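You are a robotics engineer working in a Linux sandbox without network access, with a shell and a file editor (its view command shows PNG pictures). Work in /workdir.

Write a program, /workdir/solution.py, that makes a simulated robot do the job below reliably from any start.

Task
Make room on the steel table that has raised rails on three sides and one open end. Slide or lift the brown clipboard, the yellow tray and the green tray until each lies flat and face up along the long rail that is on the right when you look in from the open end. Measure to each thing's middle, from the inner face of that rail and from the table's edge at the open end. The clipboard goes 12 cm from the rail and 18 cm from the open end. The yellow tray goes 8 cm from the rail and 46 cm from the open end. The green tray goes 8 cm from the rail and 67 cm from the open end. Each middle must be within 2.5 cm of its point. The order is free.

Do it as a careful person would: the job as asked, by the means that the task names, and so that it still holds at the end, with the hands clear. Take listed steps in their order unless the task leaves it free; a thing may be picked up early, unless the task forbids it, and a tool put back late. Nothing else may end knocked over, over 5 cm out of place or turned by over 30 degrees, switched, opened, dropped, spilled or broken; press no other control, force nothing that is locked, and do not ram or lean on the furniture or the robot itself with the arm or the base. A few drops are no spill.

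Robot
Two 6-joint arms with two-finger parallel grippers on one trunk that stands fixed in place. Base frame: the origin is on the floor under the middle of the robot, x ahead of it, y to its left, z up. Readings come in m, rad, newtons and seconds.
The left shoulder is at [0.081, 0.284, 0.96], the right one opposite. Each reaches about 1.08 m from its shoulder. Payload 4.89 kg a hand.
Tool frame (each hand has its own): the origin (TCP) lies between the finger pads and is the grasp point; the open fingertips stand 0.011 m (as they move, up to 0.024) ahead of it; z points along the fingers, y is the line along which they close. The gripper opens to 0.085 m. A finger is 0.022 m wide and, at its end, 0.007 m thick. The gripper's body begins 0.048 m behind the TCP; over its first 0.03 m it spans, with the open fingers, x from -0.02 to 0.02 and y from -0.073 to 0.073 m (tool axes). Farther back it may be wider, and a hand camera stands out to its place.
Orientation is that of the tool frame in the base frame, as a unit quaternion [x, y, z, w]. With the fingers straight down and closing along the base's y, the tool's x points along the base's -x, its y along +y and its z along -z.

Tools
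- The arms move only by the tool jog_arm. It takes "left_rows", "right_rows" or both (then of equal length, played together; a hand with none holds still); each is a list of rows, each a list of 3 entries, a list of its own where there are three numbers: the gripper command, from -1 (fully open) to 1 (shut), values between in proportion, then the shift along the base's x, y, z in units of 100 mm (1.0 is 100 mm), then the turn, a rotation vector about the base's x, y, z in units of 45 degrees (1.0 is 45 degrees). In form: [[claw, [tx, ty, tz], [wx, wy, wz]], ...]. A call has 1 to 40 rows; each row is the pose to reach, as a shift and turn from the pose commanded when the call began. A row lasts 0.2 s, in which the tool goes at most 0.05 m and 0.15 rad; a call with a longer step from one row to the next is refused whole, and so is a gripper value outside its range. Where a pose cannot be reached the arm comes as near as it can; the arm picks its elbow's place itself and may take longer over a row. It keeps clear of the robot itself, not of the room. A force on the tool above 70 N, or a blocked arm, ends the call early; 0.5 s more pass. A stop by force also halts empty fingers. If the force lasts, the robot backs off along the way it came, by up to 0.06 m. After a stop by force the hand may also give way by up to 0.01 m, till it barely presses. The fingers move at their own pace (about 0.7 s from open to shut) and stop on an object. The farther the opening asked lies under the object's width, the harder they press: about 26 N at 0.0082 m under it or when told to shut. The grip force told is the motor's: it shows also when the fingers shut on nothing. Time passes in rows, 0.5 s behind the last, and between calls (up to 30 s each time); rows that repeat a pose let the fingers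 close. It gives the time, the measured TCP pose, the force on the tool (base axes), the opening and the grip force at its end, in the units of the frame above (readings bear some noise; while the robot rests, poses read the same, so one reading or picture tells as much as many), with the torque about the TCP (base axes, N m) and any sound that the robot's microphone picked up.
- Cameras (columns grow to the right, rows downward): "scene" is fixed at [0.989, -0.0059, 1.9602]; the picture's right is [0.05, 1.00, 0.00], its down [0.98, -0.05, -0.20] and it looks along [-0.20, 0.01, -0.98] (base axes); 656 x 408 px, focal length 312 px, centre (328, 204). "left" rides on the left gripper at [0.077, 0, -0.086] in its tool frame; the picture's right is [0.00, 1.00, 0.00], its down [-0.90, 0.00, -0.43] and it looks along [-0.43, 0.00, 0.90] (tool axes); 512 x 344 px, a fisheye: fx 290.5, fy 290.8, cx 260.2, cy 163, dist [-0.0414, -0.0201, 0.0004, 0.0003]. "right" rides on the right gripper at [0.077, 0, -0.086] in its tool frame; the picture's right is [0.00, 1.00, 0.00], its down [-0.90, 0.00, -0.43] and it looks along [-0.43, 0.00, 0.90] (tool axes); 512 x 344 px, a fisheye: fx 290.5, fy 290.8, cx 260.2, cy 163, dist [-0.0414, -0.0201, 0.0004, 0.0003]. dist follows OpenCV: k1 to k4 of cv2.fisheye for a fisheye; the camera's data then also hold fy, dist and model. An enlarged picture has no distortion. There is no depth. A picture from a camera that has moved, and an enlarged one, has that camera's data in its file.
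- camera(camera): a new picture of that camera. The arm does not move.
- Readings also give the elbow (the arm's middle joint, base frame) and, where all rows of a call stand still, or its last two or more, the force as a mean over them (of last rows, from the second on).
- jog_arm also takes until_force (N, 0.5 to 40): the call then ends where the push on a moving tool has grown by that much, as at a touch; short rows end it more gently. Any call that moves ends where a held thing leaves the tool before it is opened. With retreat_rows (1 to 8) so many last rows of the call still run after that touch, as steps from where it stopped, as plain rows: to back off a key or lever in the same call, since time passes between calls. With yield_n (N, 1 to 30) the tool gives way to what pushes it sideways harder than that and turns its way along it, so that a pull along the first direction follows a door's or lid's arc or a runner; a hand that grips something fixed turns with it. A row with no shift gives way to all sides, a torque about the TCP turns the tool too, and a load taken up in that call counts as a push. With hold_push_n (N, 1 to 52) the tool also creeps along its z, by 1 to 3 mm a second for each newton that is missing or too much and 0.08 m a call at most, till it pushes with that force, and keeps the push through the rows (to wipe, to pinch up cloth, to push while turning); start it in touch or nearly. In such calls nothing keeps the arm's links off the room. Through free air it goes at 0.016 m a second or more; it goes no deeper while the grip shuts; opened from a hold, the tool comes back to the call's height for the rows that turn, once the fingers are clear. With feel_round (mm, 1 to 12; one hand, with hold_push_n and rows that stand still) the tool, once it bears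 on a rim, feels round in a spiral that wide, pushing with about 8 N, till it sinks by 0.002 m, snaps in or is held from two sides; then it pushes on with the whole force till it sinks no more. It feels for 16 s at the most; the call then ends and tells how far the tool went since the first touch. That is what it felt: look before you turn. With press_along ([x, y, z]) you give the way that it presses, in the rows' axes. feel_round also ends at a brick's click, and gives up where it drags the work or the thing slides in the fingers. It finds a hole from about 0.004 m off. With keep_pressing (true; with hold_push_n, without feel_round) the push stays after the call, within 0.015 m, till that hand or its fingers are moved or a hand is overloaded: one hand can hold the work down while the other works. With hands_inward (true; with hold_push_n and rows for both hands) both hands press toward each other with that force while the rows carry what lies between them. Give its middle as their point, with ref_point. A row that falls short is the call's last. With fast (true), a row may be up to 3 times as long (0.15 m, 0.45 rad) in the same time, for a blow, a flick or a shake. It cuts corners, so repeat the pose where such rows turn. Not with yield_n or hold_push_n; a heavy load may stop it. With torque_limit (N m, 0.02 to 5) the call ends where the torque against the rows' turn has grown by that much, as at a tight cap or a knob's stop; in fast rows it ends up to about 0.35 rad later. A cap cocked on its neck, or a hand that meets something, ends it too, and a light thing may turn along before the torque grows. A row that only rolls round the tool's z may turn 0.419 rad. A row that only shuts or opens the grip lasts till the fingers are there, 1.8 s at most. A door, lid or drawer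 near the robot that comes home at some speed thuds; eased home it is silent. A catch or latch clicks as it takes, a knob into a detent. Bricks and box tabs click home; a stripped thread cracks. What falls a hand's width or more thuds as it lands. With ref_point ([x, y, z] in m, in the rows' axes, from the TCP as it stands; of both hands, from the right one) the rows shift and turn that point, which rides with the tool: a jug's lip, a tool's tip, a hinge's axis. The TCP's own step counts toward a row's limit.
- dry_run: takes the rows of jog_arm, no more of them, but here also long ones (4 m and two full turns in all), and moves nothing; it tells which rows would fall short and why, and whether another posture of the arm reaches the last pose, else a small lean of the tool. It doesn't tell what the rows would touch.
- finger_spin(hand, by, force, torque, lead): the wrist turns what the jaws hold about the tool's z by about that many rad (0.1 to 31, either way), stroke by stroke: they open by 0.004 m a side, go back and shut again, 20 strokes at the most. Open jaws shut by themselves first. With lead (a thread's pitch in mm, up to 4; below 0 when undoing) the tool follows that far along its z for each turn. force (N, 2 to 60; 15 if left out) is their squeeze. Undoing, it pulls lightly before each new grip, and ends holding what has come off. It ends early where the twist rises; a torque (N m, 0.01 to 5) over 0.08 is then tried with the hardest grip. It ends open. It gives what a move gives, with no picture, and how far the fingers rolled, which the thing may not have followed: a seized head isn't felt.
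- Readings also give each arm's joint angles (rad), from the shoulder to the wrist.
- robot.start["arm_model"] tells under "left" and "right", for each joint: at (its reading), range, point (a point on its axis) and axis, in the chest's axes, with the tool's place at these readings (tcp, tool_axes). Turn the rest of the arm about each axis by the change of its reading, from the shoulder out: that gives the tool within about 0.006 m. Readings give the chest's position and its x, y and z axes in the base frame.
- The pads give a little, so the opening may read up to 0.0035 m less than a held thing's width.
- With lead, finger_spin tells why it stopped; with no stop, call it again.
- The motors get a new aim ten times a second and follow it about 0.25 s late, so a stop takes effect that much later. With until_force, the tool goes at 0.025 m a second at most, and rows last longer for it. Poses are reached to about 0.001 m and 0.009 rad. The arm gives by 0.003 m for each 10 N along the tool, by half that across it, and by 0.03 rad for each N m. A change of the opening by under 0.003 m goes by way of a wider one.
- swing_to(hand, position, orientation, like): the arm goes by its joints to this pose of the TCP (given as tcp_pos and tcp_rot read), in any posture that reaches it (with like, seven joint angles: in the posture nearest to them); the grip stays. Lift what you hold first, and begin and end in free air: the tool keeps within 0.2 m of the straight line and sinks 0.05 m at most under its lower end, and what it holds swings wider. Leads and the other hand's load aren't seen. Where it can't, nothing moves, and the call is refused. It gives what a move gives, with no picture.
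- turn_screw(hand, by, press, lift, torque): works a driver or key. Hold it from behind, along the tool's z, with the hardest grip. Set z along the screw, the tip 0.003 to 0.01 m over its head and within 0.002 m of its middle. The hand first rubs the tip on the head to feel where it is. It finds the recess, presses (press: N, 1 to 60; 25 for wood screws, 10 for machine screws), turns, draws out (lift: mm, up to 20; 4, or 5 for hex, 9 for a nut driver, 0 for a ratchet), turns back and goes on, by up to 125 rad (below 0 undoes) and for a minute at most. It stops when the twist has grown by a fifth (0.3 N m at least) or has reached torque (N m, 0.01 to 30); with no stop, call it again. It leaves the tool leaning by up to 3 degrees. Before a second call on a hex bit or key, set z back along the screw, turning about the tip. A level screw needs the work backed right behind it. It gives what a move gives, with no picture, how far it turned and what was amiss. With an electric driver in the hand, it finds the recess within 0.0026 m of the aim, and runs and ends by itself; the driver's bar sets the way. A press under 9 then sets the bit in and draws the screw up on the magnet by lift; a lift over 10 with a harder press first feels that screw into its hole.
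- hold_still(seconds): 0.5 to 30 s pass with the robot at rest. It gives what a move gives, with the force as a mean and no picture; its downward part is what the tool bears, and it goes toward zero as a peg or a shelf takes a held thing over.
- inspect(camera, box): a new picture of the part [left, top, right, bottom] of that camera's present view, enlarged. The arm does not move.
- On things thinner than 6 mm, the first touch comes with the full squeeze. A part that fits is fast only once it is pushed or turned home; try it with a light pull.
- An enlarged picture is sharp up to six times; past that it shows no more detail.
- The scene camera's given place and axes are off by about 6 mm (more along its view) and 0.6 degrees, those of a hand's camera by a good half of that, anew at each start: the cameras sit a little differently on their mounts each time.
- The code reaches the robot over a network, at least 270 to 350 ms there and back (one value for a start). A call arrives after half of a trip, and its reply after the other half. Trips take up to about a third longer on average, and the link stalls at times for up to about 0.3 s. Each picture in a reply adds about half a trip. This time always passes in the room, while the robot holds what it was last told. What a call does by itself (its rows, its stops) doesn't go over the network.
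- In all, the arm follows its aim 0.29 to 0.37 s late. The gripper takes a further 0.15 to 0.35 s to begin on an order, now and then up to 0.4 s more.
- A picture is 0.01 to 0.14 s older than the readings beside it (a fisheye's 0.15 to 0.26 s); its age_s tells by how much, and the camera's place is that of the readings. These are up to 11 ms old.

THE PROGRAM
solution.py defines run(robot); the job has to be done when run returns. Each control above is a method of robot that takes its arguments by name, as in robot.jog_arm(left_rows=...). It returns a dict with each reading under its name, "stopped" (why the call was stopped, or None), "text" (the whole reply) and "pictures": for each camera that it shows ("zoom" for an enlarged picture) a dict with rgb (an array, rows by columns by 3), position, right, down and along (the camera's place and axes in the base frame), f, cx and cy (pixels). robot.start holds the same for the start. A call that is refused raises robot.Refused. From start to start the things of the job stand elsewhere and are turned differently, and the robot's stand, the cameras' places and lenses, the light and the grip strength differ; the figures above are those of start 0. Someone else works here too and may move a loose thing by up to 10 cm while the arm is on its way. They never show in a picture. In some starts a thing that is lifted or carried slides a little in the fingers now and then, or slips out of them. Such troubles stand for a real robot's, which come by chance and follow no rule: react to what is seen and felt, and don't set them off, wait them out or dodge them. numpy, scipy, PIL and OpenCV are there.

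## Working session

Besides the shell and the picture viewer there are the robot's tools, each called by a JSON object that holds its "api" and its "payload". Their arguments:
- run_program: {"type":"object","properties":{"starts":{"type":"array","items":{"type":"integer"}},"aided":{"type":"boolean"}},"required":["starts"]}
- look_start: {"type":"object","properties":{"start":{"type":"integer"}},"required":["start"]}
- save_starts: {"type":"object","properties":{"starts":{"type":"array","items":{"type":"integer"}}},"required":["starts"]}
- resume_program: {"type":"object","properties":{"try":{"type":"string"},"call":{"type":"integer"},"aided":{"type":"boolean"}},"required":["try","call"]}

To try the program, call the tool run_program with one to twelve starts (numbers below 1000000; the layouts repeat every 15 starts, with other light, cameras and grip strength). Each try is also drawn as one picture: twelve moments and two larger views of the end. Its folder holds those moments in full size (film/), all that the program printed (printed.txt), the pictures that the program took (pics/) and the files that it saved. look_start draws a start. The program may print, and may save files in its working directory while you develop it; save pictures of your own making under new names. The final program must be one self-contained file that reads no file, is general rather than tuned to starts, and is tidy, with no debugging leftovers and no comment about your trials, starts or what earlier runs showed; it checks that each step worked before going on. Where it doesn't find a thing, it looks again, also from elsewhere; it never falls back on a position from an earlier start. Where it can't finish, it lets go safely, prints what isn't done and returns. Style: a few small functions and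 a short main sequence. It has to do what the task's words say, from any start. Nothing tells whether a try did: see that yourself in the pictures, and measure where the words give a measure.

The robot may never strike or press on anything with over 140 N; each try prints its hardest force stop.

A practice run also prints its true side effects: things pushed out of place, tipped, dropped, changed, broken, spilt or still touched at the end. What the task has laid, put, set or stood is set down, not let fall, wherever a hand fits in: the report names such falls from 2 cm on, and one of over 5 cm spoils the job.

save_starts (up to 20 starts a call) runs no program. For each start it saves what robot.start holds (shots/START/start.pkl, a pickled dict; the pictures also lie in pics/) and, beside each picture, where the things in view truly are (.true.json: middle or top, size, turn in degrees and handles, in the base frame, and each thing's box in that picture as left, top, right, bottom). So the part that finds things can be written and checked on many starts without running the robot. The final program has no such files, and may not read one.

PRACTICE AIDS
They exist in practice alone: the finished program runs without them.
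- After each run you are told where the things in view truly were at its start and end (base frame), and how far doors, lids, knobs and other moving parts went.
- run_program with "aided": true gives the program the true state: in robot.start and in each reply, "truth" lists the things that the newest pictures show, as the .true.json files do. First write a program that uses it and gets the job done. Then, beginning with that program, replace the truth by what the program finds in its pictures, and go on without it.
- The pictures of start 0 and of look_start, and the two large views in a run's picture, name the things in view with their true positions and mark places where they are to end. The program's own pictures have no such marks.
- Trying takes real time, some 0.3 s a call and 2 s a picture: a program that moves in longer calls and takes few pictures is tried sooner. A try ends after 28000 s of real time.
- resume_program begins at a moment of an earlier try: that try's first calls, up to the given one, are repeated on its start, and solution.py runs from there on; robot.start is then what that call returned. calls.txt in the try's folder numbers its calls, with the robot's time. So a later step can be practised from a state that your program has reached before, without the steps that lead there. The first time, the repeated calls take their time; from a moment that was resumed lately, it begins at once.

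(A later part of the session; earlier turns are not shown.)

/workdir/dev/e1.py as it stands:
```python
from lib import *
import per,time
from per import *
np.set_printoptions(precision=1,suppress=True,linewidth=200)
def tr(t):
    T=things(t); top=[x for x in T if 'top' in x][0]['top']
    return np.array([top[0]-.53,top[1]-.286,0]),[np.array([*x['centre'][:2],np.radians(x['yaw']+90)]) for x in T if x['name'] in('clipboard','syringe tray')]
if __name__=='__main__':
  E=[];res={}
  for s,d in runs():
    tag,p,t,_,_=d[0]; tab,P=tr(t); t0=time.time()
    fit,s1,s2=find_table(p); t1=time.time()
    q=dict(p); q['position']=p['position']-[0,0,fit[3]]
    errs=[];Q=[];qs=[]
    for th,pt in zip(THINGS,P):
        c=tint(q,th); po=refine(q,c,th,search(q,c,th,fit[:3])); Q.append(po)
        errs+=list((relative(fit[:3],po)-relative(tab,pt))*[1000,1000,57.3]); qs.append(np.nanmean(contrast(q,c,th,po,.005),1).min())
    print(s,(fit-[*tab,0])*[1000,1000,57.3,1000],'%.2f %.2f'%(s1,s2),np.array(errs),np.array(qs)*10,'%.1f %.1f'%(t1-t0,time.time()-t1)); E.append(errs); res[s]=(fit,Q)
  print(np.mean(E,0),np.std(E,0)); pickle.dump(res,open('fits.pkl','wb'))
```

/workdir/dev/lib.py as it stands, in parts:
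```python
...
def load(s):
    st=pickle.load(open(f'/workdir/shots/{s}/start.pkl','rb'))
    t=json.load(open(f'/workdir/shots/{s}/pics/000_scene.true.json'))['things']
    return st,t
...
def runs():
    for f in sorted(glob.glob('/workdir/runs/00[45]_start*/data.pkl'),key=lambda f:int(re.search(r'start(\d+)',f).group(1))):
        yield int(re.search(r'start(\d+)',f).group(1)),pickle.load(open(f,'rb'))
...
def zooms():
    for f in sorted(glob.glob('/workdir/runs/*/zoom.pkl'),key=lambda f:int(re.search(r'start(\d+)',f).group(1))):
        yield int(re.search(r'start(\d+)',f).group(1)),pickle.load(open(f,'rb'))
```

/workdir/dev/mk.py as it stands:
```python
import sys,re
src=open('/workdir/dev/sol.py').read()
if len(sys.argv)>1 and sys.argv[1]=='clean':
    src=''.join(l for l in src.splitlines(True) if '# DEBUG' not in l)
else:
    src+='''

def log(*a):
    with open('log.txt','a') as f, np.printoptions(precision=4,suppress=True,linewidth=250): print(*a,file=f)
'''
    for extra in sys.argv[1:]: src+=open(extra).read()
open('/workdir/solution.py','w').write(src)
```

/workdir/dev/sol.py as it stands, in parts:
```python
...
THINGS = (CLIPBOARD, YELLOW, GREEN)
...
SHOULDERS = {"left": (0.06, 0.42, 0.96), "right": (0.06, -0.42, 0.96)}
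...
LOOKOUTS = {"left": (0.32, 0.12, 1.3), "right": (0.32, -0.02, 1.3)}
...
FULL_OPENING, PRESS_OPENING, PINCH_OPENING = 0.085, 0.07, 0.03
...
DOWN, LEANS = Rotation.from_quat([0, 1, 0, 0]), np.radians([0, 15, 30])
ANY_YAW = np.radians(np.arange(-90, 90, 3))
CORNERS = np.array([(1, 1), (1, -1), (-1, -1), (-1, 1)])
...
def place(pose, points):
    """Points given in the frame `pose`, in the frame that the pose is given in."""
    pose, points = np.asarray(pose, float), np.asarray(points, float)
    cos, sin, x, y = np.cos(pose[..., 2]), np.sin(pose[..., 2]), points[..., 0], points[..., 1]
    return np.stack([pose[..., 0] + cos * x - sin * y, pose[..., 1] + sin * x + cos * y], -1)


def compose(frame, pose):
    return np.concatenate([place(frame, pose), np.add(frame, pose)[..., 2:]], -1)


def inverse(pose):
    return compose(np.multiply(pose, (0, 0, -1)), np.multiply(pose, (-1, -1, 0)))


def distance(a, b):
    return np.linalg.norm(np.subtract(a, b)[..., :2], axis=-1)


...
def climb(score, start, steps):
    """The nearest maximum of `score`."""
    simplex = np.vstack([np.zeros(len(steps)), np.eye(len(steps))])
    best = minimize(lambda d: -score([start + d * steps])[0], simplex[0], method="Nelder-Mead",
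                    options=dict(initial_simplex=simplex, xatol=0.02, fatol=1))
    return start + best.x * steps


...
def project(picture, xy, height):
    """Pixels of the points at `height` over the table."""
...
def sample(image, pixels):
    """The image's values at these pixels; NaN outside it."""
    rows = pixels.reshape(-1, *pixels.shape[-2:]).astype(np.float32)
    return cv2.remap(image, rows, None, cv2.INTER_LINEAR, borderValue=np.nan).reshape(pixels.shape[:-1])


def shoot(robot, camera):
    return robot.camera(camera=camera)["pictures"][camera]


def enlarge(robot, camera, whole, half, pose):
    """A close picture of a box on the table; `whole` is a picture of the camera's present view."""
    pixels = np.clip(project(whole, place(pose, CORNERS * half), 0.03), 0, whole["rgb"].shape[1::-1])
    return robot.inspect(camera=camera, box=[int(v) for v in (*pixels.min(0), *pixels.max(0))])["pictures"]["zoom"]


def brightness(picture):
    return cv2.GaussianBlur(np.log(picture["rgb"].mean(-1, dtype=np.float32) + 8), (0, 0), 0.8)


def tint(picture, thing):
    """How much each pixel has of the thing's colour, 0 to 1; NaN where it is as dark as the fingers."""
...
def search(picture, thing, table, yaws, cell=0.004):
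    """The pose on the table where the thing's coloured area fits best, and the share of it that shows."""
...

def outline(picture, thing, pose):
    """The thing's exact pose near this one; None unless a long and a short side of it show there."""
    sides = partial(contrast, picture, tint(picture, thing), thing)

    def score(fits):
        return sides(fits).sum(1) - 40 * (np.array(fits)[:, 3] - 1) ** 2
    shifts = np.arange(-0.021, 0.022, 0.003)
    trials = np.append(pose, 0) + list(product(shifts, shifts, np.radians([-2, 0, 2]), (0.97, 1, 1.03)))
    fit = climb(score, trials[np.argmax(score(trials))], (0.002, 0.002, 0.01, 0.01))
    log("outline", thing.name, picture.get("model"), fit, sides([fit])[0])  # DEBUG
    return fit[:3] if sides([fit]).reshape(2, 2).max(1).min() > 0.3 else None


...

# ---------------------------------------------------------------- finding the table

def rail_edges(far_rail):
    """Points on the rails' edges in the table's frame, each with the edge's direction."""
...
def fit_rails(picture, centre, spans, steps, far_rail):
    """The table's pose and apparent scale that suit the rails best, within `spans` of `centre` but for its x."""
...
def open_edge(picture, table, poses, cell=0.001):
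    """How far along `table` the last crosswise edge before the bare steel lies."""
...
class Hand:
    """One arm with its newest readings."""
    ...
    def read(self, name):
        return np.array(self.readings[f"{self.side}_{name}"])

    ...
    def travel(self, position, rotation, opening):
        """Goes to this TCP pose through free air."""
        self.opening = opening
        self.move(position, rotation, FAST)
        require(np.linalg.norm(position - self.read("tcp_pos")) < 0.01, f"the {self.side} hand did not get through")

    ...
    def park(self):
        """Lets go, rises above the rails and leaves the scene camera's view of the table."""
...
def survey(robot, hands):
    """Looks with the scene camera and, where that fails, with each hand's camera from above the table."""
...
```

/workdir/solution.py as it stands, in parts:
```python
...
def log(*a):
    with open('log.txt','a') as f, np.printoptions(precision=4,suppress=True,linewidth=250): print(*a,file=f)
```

View /workdir/pics/z.png

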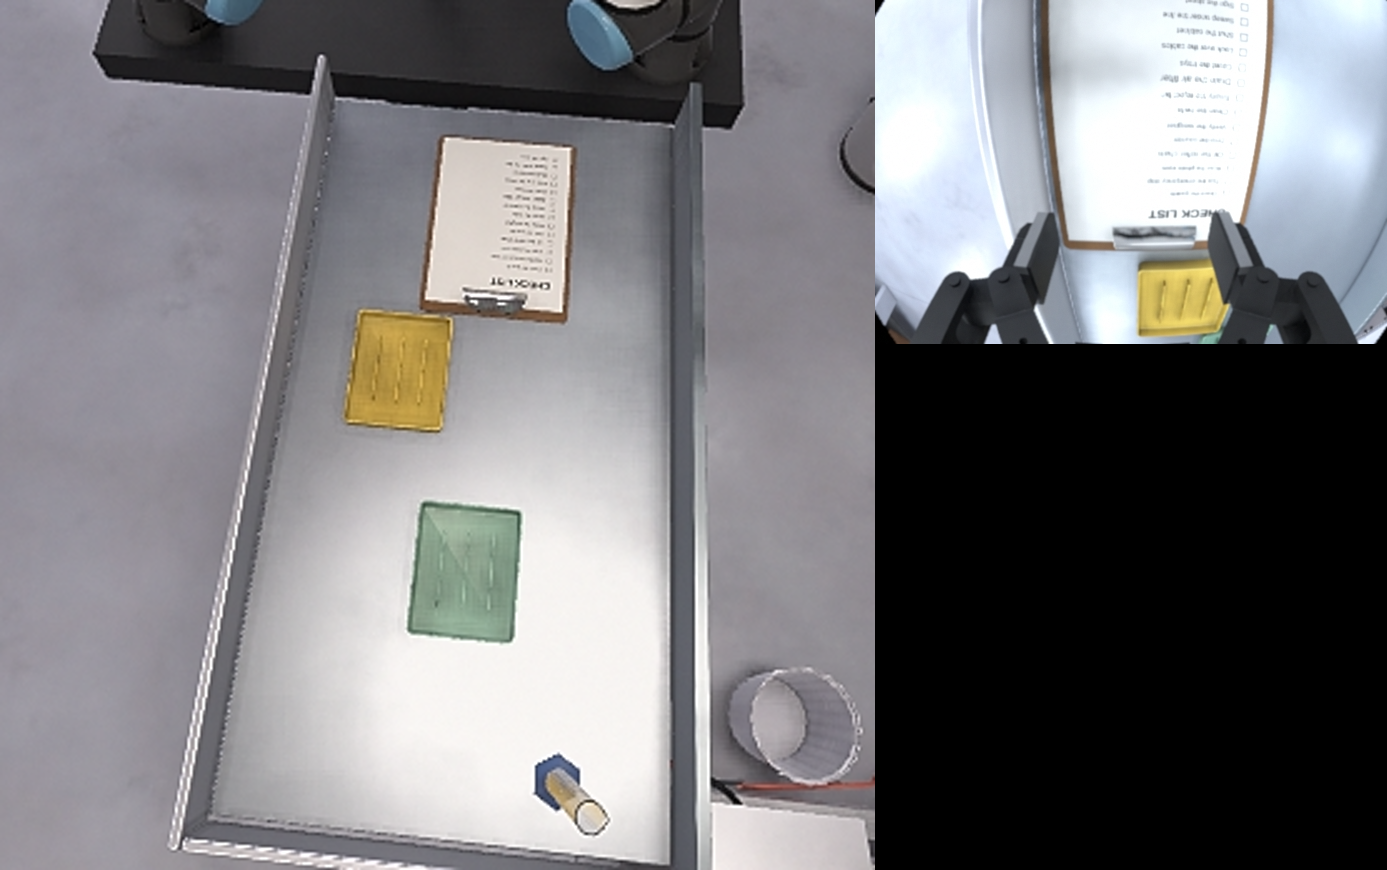

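```bash
cd /workdir/dev; cat > x_collect.py <<'E'

import pickle
def run(robot):
    hands = {side: Hand(robot, side) for side in SHOULDERS}
    for h in hands.values(): h.park()
    r=robot.camera(camera='scene'); T=r['truth']; T=T['things'] if isinstance(T,dict) else T
    top=[t for t in T if 'top' in t][0]['top']; tab=np.array([top[0]-.53,top[1]-.286,0])
    P=[np.array([*x['centre'][:2],np.radians(x['yaw']+90)]) for x in T if x['name'] in('clipboard','syringe tray')]
    out=dict(truth=T)
    for cam in ('scene','left'):
        if cam=='left': hands[cam].travel(LOOKOUTS[cam],DOWN,FULL_OPENING)
        w=r['pictures']['scene'] if cam=='scene' else shoot(robot,cam)
        d=dict(whole=w)
        for th,p in zip(THINGS,P):
            d[th.name]=enlarge(robot,cam,w,np.hypot(*th.half)+0.06,p*(1,1,0))
        d['end']=enlarge(robot,cam,w,(0.2,0.33),np.array([0.3,tab[1]+.286,0]))
        if cam=='scene': d['mid']=enlarge(robot,cam,w,(0.4,0.33),np.array([tab[0]+.45,tab[1]+.286,0]))
        out[cam]=d
    pickle.dump(out,open('survey.pkl','wb'))
E
python3 mk.py x_collect.py
```

```text
(no output)
```

{"api": "run_program", "payload": {"starts": [7,104,30,31,32,33,34,35,36,37,38,39], "aided": true}}

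```text
start 7: the program ran to its end; ended at 18 s after 14 calls; force stops 0; side effects: none; picture: runs/012_start7/film.png
truly, at the start (base frame, m): clipboard middle [0.418, 0.167, 0.789], turned -90.0 degrees; collecting table top [0.73, 0.155, 0.78], turned -90.0 degrees; syringe tray middle [0.68, 0.037, 0.79], turned -90.0 degrees; syringe tray middle [0.957, 0.16, 0.79], turned -90.0 degrees
truly, at the end (base frame, m): clipboard middle [0.418, 0.167, 0.789], turned -90.0 degrees; collecting table top [0.73, 0.155, 0.78], turned -90.0 degrees; syringe tray middle [0.68, 0.037, 0.79], turned -90.0 degrees; syringe tray middle [0.957, 0.16, 0.79], turned -90.0 degrees

start 104: the program ran to its end; ended at 18 s after 14 calls; force stops 0; side effects: none; picture: runs/012_start104/film.png
truly, at the start (base frame, m): clipboard middle [0.365, 0.062, 0.789], turned -90.0 degrees; collecting table top [0.73, 0.105, 0.78], turned -90.0 degrees; syringe tray middle [0.704, 0.013, 0.79], turned -90.0 degrees; syringe tray middle [0.813, 0.27, 0.79], turned -90.0 degrees
truly, at the end (base frame, m): clipboard middle [0.365, 0.062, 0.789], turned -90.0 degrees; collecting table top [0.73, 0.105, 0.78], turned -90.0 degrees; syringe tray middle [0.704, 0.013, 0.79], turned -90.0 degrees; syringe tray middle [0.813, 0.27, 0.79], turned -90.0 degrees

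start 30: the program ran to its end; ended at 19 s after 14 calls; force stops 0; side effects: none; picture: runs/012_start30/film.png
truly, at the start (base frame, m): clipboard middle [0.51, 0.246, 0.789], turned -90.0 degrees; collecting table top [0.83, 0.155, 0.78], turned -90.0 degrees; syringe tray middle [0.771, 0.078, 0.79], turned -90.0 degrees; syringe tray middle [1.066, 0.207, 0.79], turned -90.0 degrees
truly, at the end (base frame, m): clipboard middle [0.51, 0.246, 0.789], turned -90.0 degrees; collecting table top [0.83, 0.155, 0.78], turned -90.0 degrees; syringe tray middle [0.771, 0.078, 0.79], turned -90.0 degrees; syringe tray middle [1.066, 0.207, 0.79], turned -90.0 degrees

start 31: the program ran to its end; ended at 19 s after 14 calls; force stops 0; side effects: none; picture: runs/012_start31/film.png
truly, at the start (base frame, m): clipboard middle [0.597, 0.279, 0.789], turned -90.0 degrees; collecting table top [0.83, 0.155, 0.78], turned -90.0 degrees; syringe tray middle [0.796, 0.023, 0.79], turned -90.0 degrees; syringe tray middle [1.025, 0.189, 0.79], turned -90.0 degrees
truly, at the end (base frame, m): clipboard middle [0.597, 0.279, 0.789], turned -90.0 degrees; collecting table top [0.83, 0.155, 0.78], turned -90.0 degrees; syringe tray middle [0.796, 0.023, 0.79], turned -90.0 degrees; syringe tray middle [1.025, 0.189, 0.79], turned -90.0 degrees

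start 32: the program ran to its end; ended at 20 s after 14 calls; force stops 0; side effects: none; picture: runs/012_start32/film.png
truly, at the start (base frame, m): clipboard middle [0.382, 0.168, 0.789], turned -90.0 degrees; collecting table top [0.78, 0.105, 0.78], turned -90.0 degrees; syringe tray middle [0.72, 0.089, 0.79], turned -90.0 degrees; syringe tray middle [0.91, 0.306, 0.79], turned -90.0 degrees
truly, at the end (base frame, m): clipboard middle [0.382, 0.168, 0.789], turned -90.0 degrees; collecting table top [0.78, 0.105, 0.78], turned -90.0 degrees; syringe tray middle [0.72, 0.089, 0.79], turned -90.0 degrees; syringe tray middle [0.91, 0.306, 0.79], turned -90.0 degrees

start 33: the program ran to its end; ended at 18 s after 14 calls; force stops 0; side effects: none; picture: runs/012_start33/film.png
truly, at the start (base frame, m): clipboard middle [0.452, 0.144, 0.789], turned -90.0 degrees; collecting table top [0.78, 0.055, 0.78], turned -90.0 degrees; syringe tray middle [0.782, -0.021, 0.79], turned -90.0 degrees; syringe tray middle [1.042, 0.042, 0.79], turned -90.0 degrees
truly, at the end (base frame, m): clipboard middle [0.452, 0.144, 0.789], turned -90.0 degrees; collecting table top [0.78, 0.055, 0.78], turned -90.0 degrees; syringe tray middle [0.782, -0.021, 0.79], turned -90.0 degrees; syringe tray middle [1.042, 0.042, 0.79], turned -90.0 degrees

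start 34: the program ran to its end; ended at 19 s after 14 calls; force stops 0; side effects: none; picture: runs/012_start34/film.png
truly, at the start (base frame, m): clipboard middle [0.341, 0.048, 0.789], turned -90.0 degrees; collecting table top [0.73, 0.055, 0.78], turned -90.0 degrees; syringe tray middle [0.689, 0.012, 0.79], turned -90.0 degrees; syringe tray middle [0.777, 0.179, 0.79], turned -90.0 degrees
truly, at the end (base frame, m): clipboard middle [0.341, 0.048, 0.789], turned -90.0 degrees; collecting table top [0.73, 0.055, 0.78], turned -90.0 degrees; syringe tray middle [0.689, 0.012, 0.79], turned -90.0 degrees; syringe tray middle [0.777, 0.179, 0.79], turned -90.0 degrees

start 35: the program ran to its end; ended at 19 s after 14 calls; force stops 0; side effects: none; picture: runs/012_start35/film.png
truly, at the start (base frame, m): clipboard middle [0.47, 0.324, 0.789], turned -90.0 degrees; collecting table top [0.83, 0.155, 0.78], turned -90.0 degrees; syringe tray middle [0.754, 0.091, 0.79], turned -90.0 degrees; syringe tray middle [0.901, 0.283, 0.79], turned -90.0 degrees
truly, at the end (base frame, m): clipboard middle [0.47, 0.324, 0.789], turned -90.0 degrees; collecting table top [0.83, 0.155, 0.78], turned -90.0 degrees; syringe tray middle [0.754, 0.091, 0.79], turned -90.0 degrees; syringe tray middle [0.901, 0.283, 0.79], turned -90.0 degrees

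start 36: the program ran to its end; ended at 19 s after 14 calls; force stops 0; side effects: none; picture: runs/012_start36/film.png
truly, at the start (base frame, m): clipboard middle [0.43, 0.225, 0.789], turned -90.0 degrees; collecting table top [0.78, 0.055, 0.78], turned -90.0 degrees; syringe tray middle [0.742, -0.002, 0.79], turned -90.0 degrees; syringe tray middle [1.005, 0.172, 0.79], turned -90.0 degrees
truly, at the end (base frame, m): clipboard middle [0.43, 0.225, 0.789], turned -90.0 degrees; collecting table top [0.78, 0.055, 0.78], turned -90.0 degrees; syringe tray middle [0.742, -0.002, 0.79], turned -90.0 degrees; syringe tray middle [1.005, 0.172, 0.79], turned -90.0 degrees

start 37: the program ran to its end; ended at 18 s after 14 calls; force stops 0; side effects: none; picture: runs/012_start37/film.png
truly, at the start (base frame, m): clipboard middle [0.418, 0.167, 0.789], turned -90.0 degrees; collecting table top [0.73, 0.155, 0.78], turned -90.0 degrees; syringe tray middle [0.68, 0.037, 0.79], turned -90.0 degrees; syringe tray middle [0.957, 0.16, 0.79], turned -90.0 degrees
truly, at the end (base frame, m): clipboard middle [0.418, 0.167, 0.789], turned -90.0 degrees; collecting table top [0.73, 0.155, 0.78], turned -90.0 degrees; syringe tray middle [0.68, 0.037, 0.79], turned -90.0 degrees; syringe tray middle [0.957, 0.16, 0.79], turned -90.0 degrees

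start 38: the program ran to its end; ended at 20 s after 14 calls; force stops 0; side effects: none; picture: runs/012_start38/film.png
truly, at the start (base frame, m): clipboard middle [0.391, 0.159, 0.789], turned -90.0 degrees; collecting table top [0.78, 0.105, 0.78], turned -90.0 degrees; syringe tray middle [0.72, -0.022, 0.79], turned -90.0 degrees; syringe tray middle [0.948, 0.231, 0.79], turned -90.0 degrees
truly, at the end (base frame, m): clipboard middle [0.391, 0.159, 0.789], turned -90.0 degrees; collecting table top [0.78, 0.105, 0.78], turned -90.0 degrees; syringe tray middle [0.72, -0.022, 0.79], turned -90.0 degrees; syringe tray middle [0.948, 0.231, 0.79], turned -90.0 degrees

start 39: the program ran to its end; ended at 20 s after 14 calls; force stops 0; side effects: none; picture: runs/012_start39/film.png
truly, at the start (base frame, m): clipboard middle [0.394, 0.162, 0.789], turned -90.0 degrees; collecting table top [0.73, 0.105, 0.78], turned -90.0 degrees; syringe tray middle [0.665, 0.031, 0.79], turned -90.0 degrees; syringe tray middle [1.0, 0.075, 0.79], turned -90.0 degrees
truly, at the end (base frame, m): clipboard middle [0.394, 0.162, 0.789], turned -90.0 degrees; collecting table top [0.73, 0.105, 0.78], turned -90.0 degrees; syringe tray middle [0.665, 0.031, 0.79], turned -90.0 degrees; syringe tray middle [1.0, 0.075, 0.79], turned -90.0 degrees
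```

```bash
cd /workdir/dev; python3 - <<'E'
s=open('sol.py').read()
a=s.index('def outline(picture'); b=s.index('# ---------------------------------------------------------------- finding the table')
s=s[:a]+'''def outline(picture, thing, table, yaws, scales=ANY_SCALE, least=0.5):
    """The thing's exact fit (x, y, yaw, scale); None unless a long and a short side show `least` clearly."""
    sides = partial(contrast, picture, tint(picture, thing), thing)

    def score(fits):
        return sides(fits).sum(1) - 40 * (np.array(fits)[:, 3] - 1) ** 2
    shifts, rough = np.arange(-0.021, 0.022, 0.003), search(picture, thing, table, yaws)[0]
    trials = np.append(rough, 0) + list(product(shifts, shifts, np.radians([-2, 0, 2]), scales))
    fit = climb(score, trials[np.argmax(score(trials))], (0.002, 0.002, 0.01, np.ptp(scales) / 6))
    log("outline", thing.name, picture.get("model"), fit, sides([fit])[0])  # DEBUG
    return fit if sides([fit]).reshape(2, 2).max(1).min() > least else None


def close_up(robot, camera, whole, thing, pose):
    return enlarge(robot, camera, whole, np.hypot(*thing.half) + 0.06, pose * (1, 1, 0))


'''+s[b:]
s=s.replace('ANY_YAW = np.radians(np.arange(-90, 90, 3))','ANY_YAW, ANY_SCALE = np.radians(np.arange(-90, 90, 3)), (0.97, 1, 1.03)')
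open('sol.py','w').write(s)
E
cat > t4.py <<'E'
import sol,numpy as np,glob,pickle,re,sys
from sol import *
from e1 import tr
from multiprocessing import Pool
sol.log=lambda *a:None
np.set_printoptions(precision=1,suppress=True,linewidth=220)
cam=sys.argv[1]
def one(f):
    s=int(re.search(r'start(\d+)',f).group(1)); D=pickle.load(open(f,'rb')); tab,P=tr(D['truth']); d=D[cam]; w=d['whole']
    try:
        table,sc=fit_rails(w,(0.25,-0.25,0,1),(0.35,0.16,0.03),(0.004,0.008,0.015),False)
        F={th:outline(d[th.name],th,table,ANY_YAW) for th in THINGS}
        if any(v is None for v in F.values()): return f'{s} missing {[t.name for t in THINGS if F[t] is None]} {table}'
        poses={th:F[th][:3] for th in THINGS}; S=np.array([F[th][3] for th in THINGS])
        table=compose(table,(open_edge(d['end'],table,poses),0,0))
    except Trouble as e: return f'{s} {e}'
    out=[]
    def err(t,k): 
        E=np.array([(compose(inverse(t),poses[th])/(k,k,1)-compose(inverse(tab),p))[:2] for th,p in zip(THINGS,P)])*1000
        return E.T.ravel()
    t,k=fit_rails(w,(*table,1),(0.024,0.024,0.036),(0.003,0.006,0.006),True); out.append(err(t,k)); k0=k
    import sol as M
    def fixed(pic,k,far):
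        score=partial(rail_score,pic,np.gradient(brightness(pic)),rail_edges(far))
        trials=np.add((*table,k),list(product([0],np.arange(-.024,.025,.002),np.arange(-.024,.025,.003),[0])))
        return climb(score,trials[np.argmax(score(trials))],(0,.002,.003,0))[:3]
    k=S.mean()
    out.append(err(fixed(w,k,False),k))
    if cam=='scene': out.append(err(fixed(d['mid'],k,False),k))
    return f'{s:3d} {(S-1)*1000} {1000*(k0-1):5.1f} '+' '.join(map(str,out))
with Pool(4) as p:
    for l in p.map(one,sorted(glob.glob('/workdir/runs/*/survey.pkl'))): print(l)
E
nproc; time python3 t4.py scene; time python3 t4.py left
```

```text
2
104 [7.  1.3 5.7]   8.4 [ 0.4  1.8  1.7 -1.  -0.2  0.4] [ 0.6  3.3  3.1 -0.7  0.7  2.4] [ 1.   3.6  4.  -0.3  0.4  2. ]
 30 [-9.9 -8.  -3.6]   0.3 [-0.  -0.7 -0.2 -1.2 -0.3  0.3] [-1.6  1.1  2.8 -1.9 -0.1  4. ] [ 4.8  4.6  8.5  1.7 -0.9 -1.9]
 31 [-12.6 -15.4 -11.9]  -7.3 [-2.8 -1.5 -1.1 -0.8 -0.5  0.6] [-2.2  1.   2.3 -0.9 -1.6  1.3] [-1.9  1.1  2.5 -0.4 -1.2  1.4]
 32 [-15.6 -20.7 -11.4] -13.5 [-1.6 -0.8  2.5  7.6  3.8  4.7] [ 1.7  2.7  8.2 10.4  3.6  3.4] [-3.  -1.   1.8 -1.3 -3.7 -1.5]
 33 [ -6.  -11.2  -8.3]  -0.8 [ 0.9  1.2  1.5 -1.7 -3.1 -3.8] [ 1.5  4.8  6.9 -1.  -2.8 -2.3] [ 1.4  4.8  6.9  0.5 -1.2 -0.6]
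 34 [-3.4 -1.4  0.8]   3.3 [-6.  -6.8 -6.5  1.4  1.3  1.3] [-5.1 -4.4 -3.5  0.1 -0.4  0.3] [-5.2 -4.5 -3.7 -0.1 -0.5  0.2]
 35 [-1.8  0.2  3.4]   5.8 [-3.9 -4.2 -3.2 -2.2 -1.6 -1.1] [-5.3 -3.  -2.2 -2.9 -2.2  0.1] [-3.6 -2.2 -0.6 -0.2 -0.5  1.2]
 36 [-3.  -7.2 -7.4]   0.2 [1.6 1.4 1.2 1.1 1.  0.6] [2.2 4.2 5.3 1.9 0.8 1.7] [1.4 3.8 4.6 0.9 0.5 1.9]
 37 [ 2.4 -7.8 -5.9]   5.6 [2.3 2.8 2.1 0.6 1.4 1.9] [ 3.6  7.   8.6 -5.  -4.8 -2.6] [ 2.4  6.3  7.3 -8.5 -7.1 -3.7]
 38 [7.6 1.7 1. ]   5.9 [0.8 2.1 3.1 2.4 1.8 1.8] [-1.   2.3  2.2 -1.8 -0.7  1.4] [-0.2  2.6  3.1 -1.5 -1.1  0.4]
 39 [ -3.3 -11.8  -9.2]  -8.3 [-3.8 -1.9  0.4  2.8  1.2  0.1] [-3.9 -2.   0.2  2.7  1.2  0.2] [-6.4 -3.5 -1.6 -1.9 -1.4 -0. ]
  7 [ 1.8 -4.8 -0.1] -16.8 [ -5.    0.2   6.2  -8.9 -11.4  -8.5] [-9.9 -8.2 -7.3 -2.5 -1.6  0.7] [-6.4 -6.3 -3.9  2.5  0.3 -0.8]
104 [ -7.7 -15.5  -9.6]   9.0 [ -6.2 -10.7 -14.4  -2.    1.9  -0.9] [-3.  -0.8 -2.6 -9.4 -6.1 -3.7]
 30 [10.7 11.9 15.3]  25.6 [-2.7 -7.1 -9.1 -2.9 -0.9 -3. ] [ 2.8  0.4  3.1  4.5  2.5 -0.2]
 31 [ 5.3  7.9 16. ]  19.1 [-1.2 -1.5 -0.9 -2.7 -0.2 -1.1] [-1.9  1.8  3.1  1.8  3.7  6.2]
 32 [1.5 0.6 3. ]  10.5 [-1.6 -3.1 -1.1 -0.2 -0.4 -1.3] [-0.4  1.   4.8  2.3  1.3  2.3]
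 33 [ -9.3 -18.3 -13.8]  -2.2 [-0.  -1.6 -3.1  1.9  0.4 -0.7] [ 6.6  7.   9.3  7.2  0.1 -3.2]
 34 [ -6.7 -16.2  -5.4]   1.5 [-2.2 -4.6 -6.5 -1.   0.6 -0.7] [-1.6 -0.1 -1.6 -5.3 -2.8 -2. ]
 35 [-12.9 -10.1 -11.5]   2.5 [-0.2 -2.4 -4.9 -2.   0.9 -1.5] [6.  5.9 6.9 6.4 3.8 2.8]
 36 [ 0.9 -6.6 -1.7]   7.3 [-1.1 -2.6 -4.7 -0.7  0.8 -0.4] [ 3.9  3.7  5.5  0.2 -2.7 -4. ]
 37 [-1.6 -3.6 -1.2]  10.7 [-3.7 -5.2 -6.7 -1.7 -0.2 -1.5] [ 1.   2.   4.9  2.6  0.8 -0.8]
 38 [ 4.6  4.8 13.6]  23.0 [-4.4 -6.7 -7.9 -3.3  0.2 -1.4] [-4.8 -0.8 -0.4 -0.5  2.7  6.6]
 39 [11.6 13.6 19.3]  26.9 [-4.2 -6.2 -6.2 -3.3 -1.2 -1.4] [-0.7  0.   4.1 -0.9 -1.3 -2.1]
  7 [-10.8  -8.1 -22.1]  -2.3 [-1.2 -4.8 -6.1 -0.9 -0.2 -1.6] [ 2.3  1.2  3.5  2.5  0.8 -0.1]
real	0m47.853s
user	1m10.527s
sys	0m6.617s

real	0m51.495s
user	1m19.315s
sys	0m7.171s
```

```bash
cd /workdir/dev; cat > t5.py <<'E'
import pickle,cv2,numpy as np
from e1 import tr
ims=[]
for s in (7,32,37,34):
    D=pickle.load(open(f'/workdir/runs/012_start{s}/survey.pkl','rb')); p=D['scene']['mid']; tab,_=tr(D['truth'])
    print(s,p['rgb'].shape,p['f'],np.round(p['position'],2),tab, D['scene']['end']['rgb'].shape,D['scene']['end']['f'])
    im=np.zeros((660,680,3),np.uint8); r=p['rgb'][:660,:680]; im[:r.shape[0],:r.shape[1]]=r; ims.append(im)
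cv2.imwrite('../pics/z.png',np.vstack([np.hstack(ims[:2]),np.hstack(ims[2:])])[...,::-1])
E
python3 t5.py
```

```text
7 (408, 656, 3) 591.0 [1.1 0.1 1.9] [ 0.2 -0.1  0. ] (408, 656, 3) 1232.1
32 (408, 656, 3) 542.0 [ 1.  -0.1  2. ] [ 0.2 -0.2  0. ] (408, 656, 3) 1103.7
37 (408, 656, 3) 553.1 [ 1.1 -0.1  1.9] [ 0.2 -0.1  0. ] (408, 656, 3) 1149.0
34 (408, 656, 3) 636.2 [0.5 0.1 2. ] [ 0.2 -0.2  0. ] (408, 656, 3) 688.8
```

View /workdir/pics/z.png

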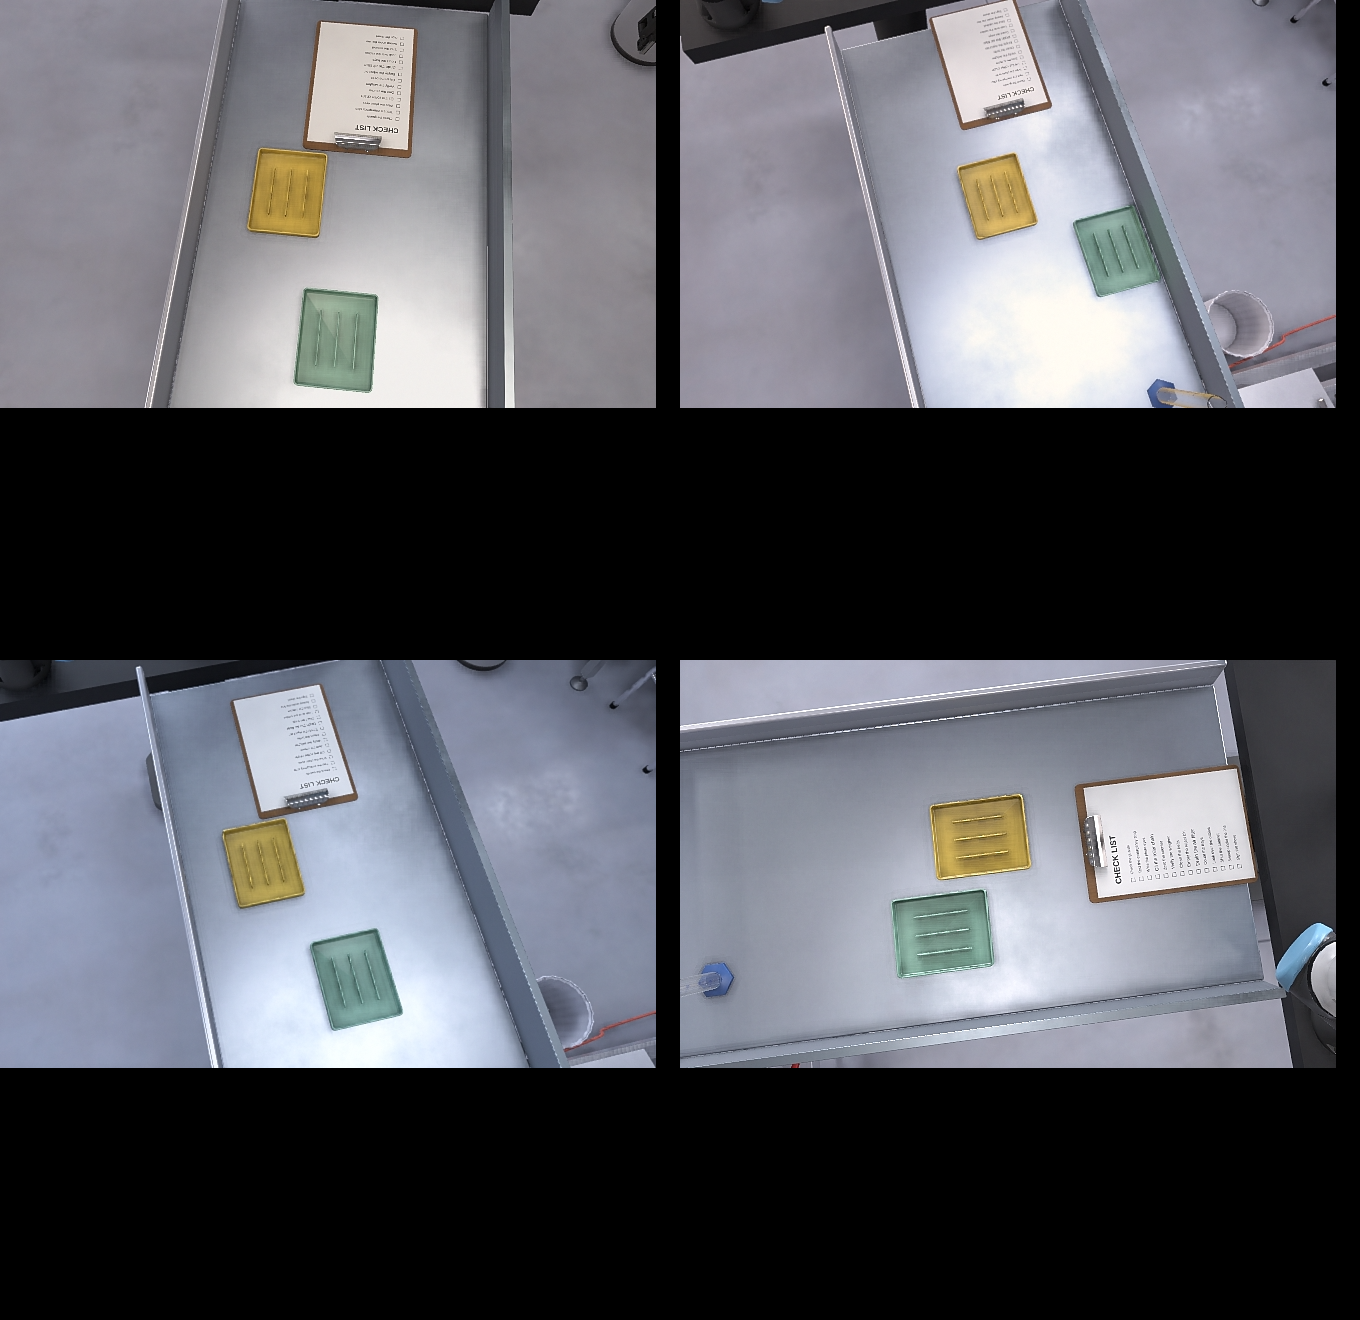

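```bash
cd /workdir/dev; cat > t6.py <<'E'
"""Build a set of native pictures with the trays' measured poses and a good x, for testing the rail fit."""
import sol,numpy as np,glob,pickle,re,json,os
from sol import *
from lib import load,runs,zooms,loadpic
from e1 import tr
from multiprocessing import Pool
sol.log=lambda *a:None
items=[]
for s in sorted(int(os.path.basename(d)) for d in glob.glob('/workdir/shots/*')):
    if s>=100: st,t=load(s); items.append((f'u{s}',st['pictures']['scene'],t,None))
for s,d in runs(): items.append((f'p{s}',d[0][1],d[0][2],None))
for s,d in zooms(): items.append((f'z{s}',d['whole'],d['truth'],None))
for f in sorted(glob.glob('/workdir/runs/*/survey.pkl')):
    D=pickle.load(open(f,'rb')); items.append(('s'+re.search(r'start(\d+)',f).group(1),D['scene']['whole'],D['truth'],D['scene']))
def one(it):
    name,p,t,extra=it; tab,P=tr(t)
    F=[outline(p,th,tab,[0],least=0.8) for th in THINGS[1:]]
    if any(f is None for f in F) or max(distance(f[:3],q) for f,q in zip(F,P[1:]))>0.05: return None
    rel=[compose(inverse(tab),q) for q in P[1:]]
    x=F[0][0]-rel[0][0]*np.mean([f[3] for f in F])-0.001; y=F[0][1]-rel[0][1]
    return dict(name=name,p=p,F=F,rel=rel,guess=np.array([x,y,0]),extra=extra)
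with Pool(2) as pool: R=[r for r in pool.map(one,items) if r]
print(len(items),len(R)); pickle.dump(R,open('rails.pkl','wb'))
E
time python3 t6.py
cat > t7.py <<'E'
import sol,numpy as np,pickle
from sol import *
from multiprocessing import Pool
sol.log=lambda *a:None
np.set_printoptions(precision=1,suppress=True,linewidth=220)
R=pickle.load(open('rails.pkl','rb'))
def across(picture,slopes,edges,fits,spread):
    fits=np.array(fits)[:,None]; scale=fits[...,3]
    a,b=(project(picture,place(fits,pts*scale[...,None]),edges[:,2]*scale) for pts in (edges[:,:2],edges[:,:2]+0.002*edges[:,3:]))
    way=(b-a)/(np.linalg.norm(b-a,axis=-1,keepdims=True)+1e-9)
    out=[]
    for sp in spread:
        if sp==0: out.append(np.abs(sample(slopes[1],a)*way[...,1]-sample(slopes[0],a)*way[...,0])); continue
        yy,xy,xx=(sample(cv2.GaussianBlur(t,(0,0),sp),a) for t in (slopes[0]**2,slopes[0]*slopes[1],slopes[1]**2))
        out.append(np.sqrt(np.maximum(xx*way[...,1]**2-2*xy*way[...,0]*way[...,1]+yy*way[...,0]**2,0)))
    return out
D=np.array(list(product([0],np.arange(-.03,.0301,.002),np.arange(-.024,.025,.004),np.arange(-.036,.037,.006))))
def one(r):
    p=r['p']; trials=np.append(r['guess'],1)+D; res={}
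    for bl in (0.5,0.8):
        g=np.gradient(cv2.GaussianBlur(np.log(p['rgb'].mean(-1,dtype=np.float32)+8),(0,0),bl))
        for sp,A in zip((0,0.7,1.0),across(p,g,rail_edges(True),trials,(0,0.7,1.0))):
            for k in (0.02,0.06): res[bl,sp,k]=np.nan_to_num(A/(A+k),nan=0.45 if k==.02 else .3).mean(-1).astype(np.float32)
    return trials,res
if __name__=='__main__':
    with Pool(2) as pool: S=pool.map(one,R)
    pickle.dump(S,open('/tmp/S.pkl','wb'))
E
time python3 t7.py
cat > t8.py <<'E'
from t7 import *
S=pickle.load(open('/tmp/S.pkl','rb'))
def err(r,f): return np.array([(compose(inverse(f[:3]),F[:3])/f[3]-q)[1] for F,q in zip(r['F'],r['rel'])])*1000, (compose(inverse(f[:3]),r['F'][1][:3])[0]-compose(inverse(f[:3]),r['F'][0][:3])[0])/f[3]
for key in S[0][1]:
    for T in (1e-5,0.005,0.01,0.02):
        E=[];K=[]
        for r,(trials,res) in zip(R,S):
            w=np.exp((res[key]-res[key].max())/T); f=w@trials/w.sum(); E.append(err(r,f)[0]); K.append((f[3]-np.mean([F[3] for F in r['F']]))*1000)
        E=np.array(E);K=np.array(K); m=np.abs(E).max(1); o=np.argsort(-m)[:4]
        print(key,T,'v mean',E.mean(0),'sd',E.std(0),'worst',[(R[i]['name'],round(m[i],1)) for i in o],'scale %.1f sd %.1f'%(K.mean(),K.std()))
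E
python3 t8.py | sed 's/np.float64//g'
```

```text
108 2
(0.5, 0, 0.02) 1e-05 v mean [-0.7  0.6] sd [0. 0.] worst [('p28', (0.7)), ('z28', (0.7))] scale 3.2 sd 0.0
(0.5, 0, 0.02) 0.005 v mean [0.1 0.7] sd [0. 0.] worst [('z28', (0.7)), ('p28', (0.7))] scale 3.2 sd 0.0
(0.5, 0, 0.02) 0.01 v mean [0.2 0.7] sd [0. 0.] worst [('p28', (0.7)), ('z28', (0.7))] scale 2.6 sd 0.0
(0.5, 0, 0.02) 0.02 v mean [-0.6 -0.5] sd [0. 0.] worst [('z28', (0.6)), ('p28', (0.6))] scale 3.7 sd 0.0
(0.5, 0, 0.06) 1e-05 v mean [1.2 0.9] sd [0. 0.] worst [('p28', (1.2)), ('z28', (1.2))] scale 3.2 sd 0.0
(0.5, 0, 0.06) 0.005 v mean [1.1 0.9] sd [0. 0.] worst [('z28', (1.1)), ('p28', (1.1))] scale 3.2 sd 0.0
(0.5, 0, 0.06) 0.01 v mean [0.7 0.8] sd [0. 0.] worst [('p28', (0.8)), ('z28', (0.8))] scale 3.0 sd 0.0
(0.5, 0, 0.06) 0.02 v mean [-1.3 -1.7] sd [0. 0.] worst [('z28', (1.7)), ('p28', (1.7))] scale 6.8 sd 0.0
(0.5, 0.7, 0.02) 1e-05 v mean [-0.7  0.6] sd [0. 0.] worst [('p28', (0.7)), ('z28', (0.7))] scale 3.2 sd 0.0
(0.5, 0.7, 0.02) 0.005 v mean [-1.  -0.2] sd [0. 0.] worst [('p28', (1.0)), ('z28', (1.0))] scale 3.2 sd 0.0
(0.5, 0.7, 0.02) 0.01 v mean [-0.8  0.1] sd [0. 0.] worst [('z28', (0.8)), ('p28', (0.8))] scale 2.5 sd 0.0
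(0.5, 0.7, 0.02) 0.02 v mean [-0.5  0.3] sd [0. 0.] worst [('z28', (0.5)), ('p28', (0.5))] scale 1.6 sd 0.0
(0.5, 0.7, 0.06) 1e-05 v mean [-0.8 -0.3] sd [0. 0.] worst [('p28', (0.8)), ('z28', (0.8))] scale 3.2 sd 0.0
(0.5, 0.7, 0.06) 0.005 v mean [-0.8 -0.1] sd [0. 0.] worst [('p28', (0.8)), ('z28', (0.8))] scale 3.2 sd 0.0
(0.5, 0.7, 0.06) 0.01 v mean [-0.7  0.1] sd [0. 0.] worst [('p28', (0.7)), ('z28', (0.7))] scale 2.8 sd 0.0
(0.5, 0.7, 0.06) 0.02 v mean [-0.8 -0.2] sd [0. 0.] worst [('z28', (0.8)), ('p28', (0.8))] scale 2.8 sd 0.0
(0.5, 1.0, 0.02) 1e-05 v mean [-0.7  0.6] sd [0. 0.] worst [('p28', (0.7)), ('z28', (0.7))] scale 3.2 sd 0.0
(0.5, 1.0, 0.02) 0.005 v mean [-1.1 -0.1] sd [0. 0.] worst [('p28', (1.1)), ('z28', (1.1))] scale 2.7 sd 0.0
(0.5, 1.0, 0.02) 0.01 v mean [-0.8  0.4] sd [0. 0.] worst [('z28', (0.8)), ('p28', (0.8))] scale 1.6 sd 0.0
(0.5, 1.0, 0.02) 0.02 v mean [-0.6  0.4] sd [0. 0.] worst [('z28', (0.6)), ('p28', (0.6))] scale 0.9 sd 0.0
(0.5, 1.0, 0.06) 1e-05 v mean [-0.7  0.6] sd [0. 0.] worst [('p28', (0.7)), ('z28', (0.7))] scale 3.2 sd 0.0
(0.5, 1.0, 0.06) 0.005 v mean [-1.  -0.2] sd [0. 0.] worst [('p28', (1.0)), ('z28', (1.0))] scale 3.1 sd 0.0
(0.5, 1.0, 0.06) 0.01 v mean [-0.8  0.2] sd [0. 0.] worst [('p28', (0.8)), ('z28', (0.8))] scale 2.1 sd 0.0
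(0.5, 1.0, 0.06) 0.02 v mean [-0.9 -0.1] sd [0. 0.] worst [('z28', (0.9)), ('p28', (0.9))] scale 2.0 sd 0.0
(0.8, 0, 0.02) 1e-05 v mean [-0.7  0.6] sd [0. 0.] worst [('p28', (0.7)), ('z28', (0.7))] scale 3.2 sd 0.0
(0.8, 0, 0.02) 0.005 v mean [-0.7  0. ] sd [0. 0.] worst [('z28', (0.7)), ('p28', (0.7))] scale 3.2 sd 0.0
(0.8, 0, 0.02) 0.01 v mean [-0.5 -0. ] sd [0. 0.] worst [('z28', (0.5)), ('p28', (0.5))] scale 3.0 sd 0.0
(0.8, 0, 0.02) 0.02 v mean [-1.1 -1.1] sd [0. 0.] worst [('z28', (1.1)), ('p28', (1.1))] scale 4.3 sd 0.0
(0.8, 0, 0.06) 1e-05 v mean [1.2 0.9] sd [0. 0.] worst [('p28', (1.2)), ('z28', (1.2))] scale 3.2 sd 0.0
(0.8, 0, 0.06) 0.005 v mean [0.6 0.8] sd [0. 0.] worst [('p28', (0.8)), ('z28', (0.8))] scale 3.2 sd 0.0
(0.8, 0, 0.06) 0.01 v mean [0.2 0.3] sd [0. 0.] worst [('p28', (0.3)), ('z28', (0.3))] scale 3.5 sd 0.0
(0.8, 0, 0.06) 0.02 v mean [-2.3 -2.9] sd [0. 0.] worst [('z28', (2.9)), ('p28', (2.9))] scale 8.2 sd 0.0
(0.8, 0.7, 0.02) 1e-05 v mean [-0.7  0.6] sd [0. 0.] worst [('p28', (0.7)), ('z28', (0.7))] scale 3.2 sd 0.0
(0.8, 0.7, 0.02) 0.005 v mean [-1.1 -0.3] sd [0. 0.] worst [('p28', (1.1)), ('z28', (1.1))] scale 3.1 sd 0.0
(0.8, 0.7, 0.02) 0.01 v mean [-0.8  0.2] sd [0. 0.] worst [('p28', (0.8)), ('z28', (0.8))] scale 2.2 sd 0.0
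(0.8, 0.7, 0.02) 0.02 v mean [-0.7  0.2] sd [0. 0.] worst [('z28', (0.7)), ('p28', (0.7))] scale 1.4 sd 0.0
(0.8, 0.7, 0.06) 1e-05 v mean [-0.7  0.6] sd [0. 0.] worst [('p28', (0.7)), ('z28', (0.7))] scale 3.2 sd 0.0
(0.8, 0.7, 0.06) 0.005 v mean [-0.8 -0. ] sd [0. 0.] worst [('p28', (0.8)), ('z28', (0.8))] scale 3.2 sd 0.0
(0.8, 0.7, 0.06) 0.01 v mean [-0.6  0.2] sd [0. 0.] worst [('p28', (0.6)), ('z28', (0.6))] scale 2.5 sd 0.0
(0.8, 0.7, 0.06) 0.02 v mean [-1.4 -0.9] sd [0. 0.] worst [('z28', (1.4)), ('p28', (1.4))] scale 3.6 sd 0.0
(0.8, 1.0, 0.02) 1e-05 v mean [-0.7  0.6] sd [0. 0.] worst [('p28', (0.7)), ('z28', (0.7))] scale 3.2 sd 0.0
(0.8, 1.0, 0.02) 0.005 v mean [-1.2 -0.2] sd [0. 0.] worst [('p28', (1.2)), ('z28', (1.2))] scale 2.5 sd 0.0
(0.8, 1.0, 0.02) 0.01 v mean [-0.9  0.4] sd [0. 0.] worst [('p28', (0.9)), ('z28', (0.9))] scale 1.3 sd 0.0
(0.8, 1.0, 0.02) 0.02 v mean [-0.9  0.2] sd [0. 0.] worst [('z28', (0.9)), ('p28', (0.9))] scale 0.9 sd 0.0
(0.8, 1.0, 0.06) 1e-05 v mean [-0.7  0.6] sd [0. 0.] worst [('p28', (0.7)), ('z28', (0.7))] scale 3.2 sd 0.0
(0.8, 1.0, 0.06) 0.005 v mean [-1.  -0.1] sd [0. 0.] worst [('p28', (1.0)), ('z28', (1.0))] scale 2.9 sd 0.0
(0.8, 1.0, 0.06) 0.01 v mean [-0.8  0.4] sd [0. 0.] worst [('p28', (0.8)), ('z28', (0.8))] scale 1.7 sd 0.0
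(0.8, 1.0, 0.06) 0.02 v mean [-1.5 -0.8] sd [0. 0.] worst [('z28', (1.5)), ('p28', (1.5))] scale 2.8 sd 0.0
real	1m11.702s
user	1m48.428s
sys	0m4.500s

real	0m5.564s
user	0m5.543s
sys	0m1.187s
```

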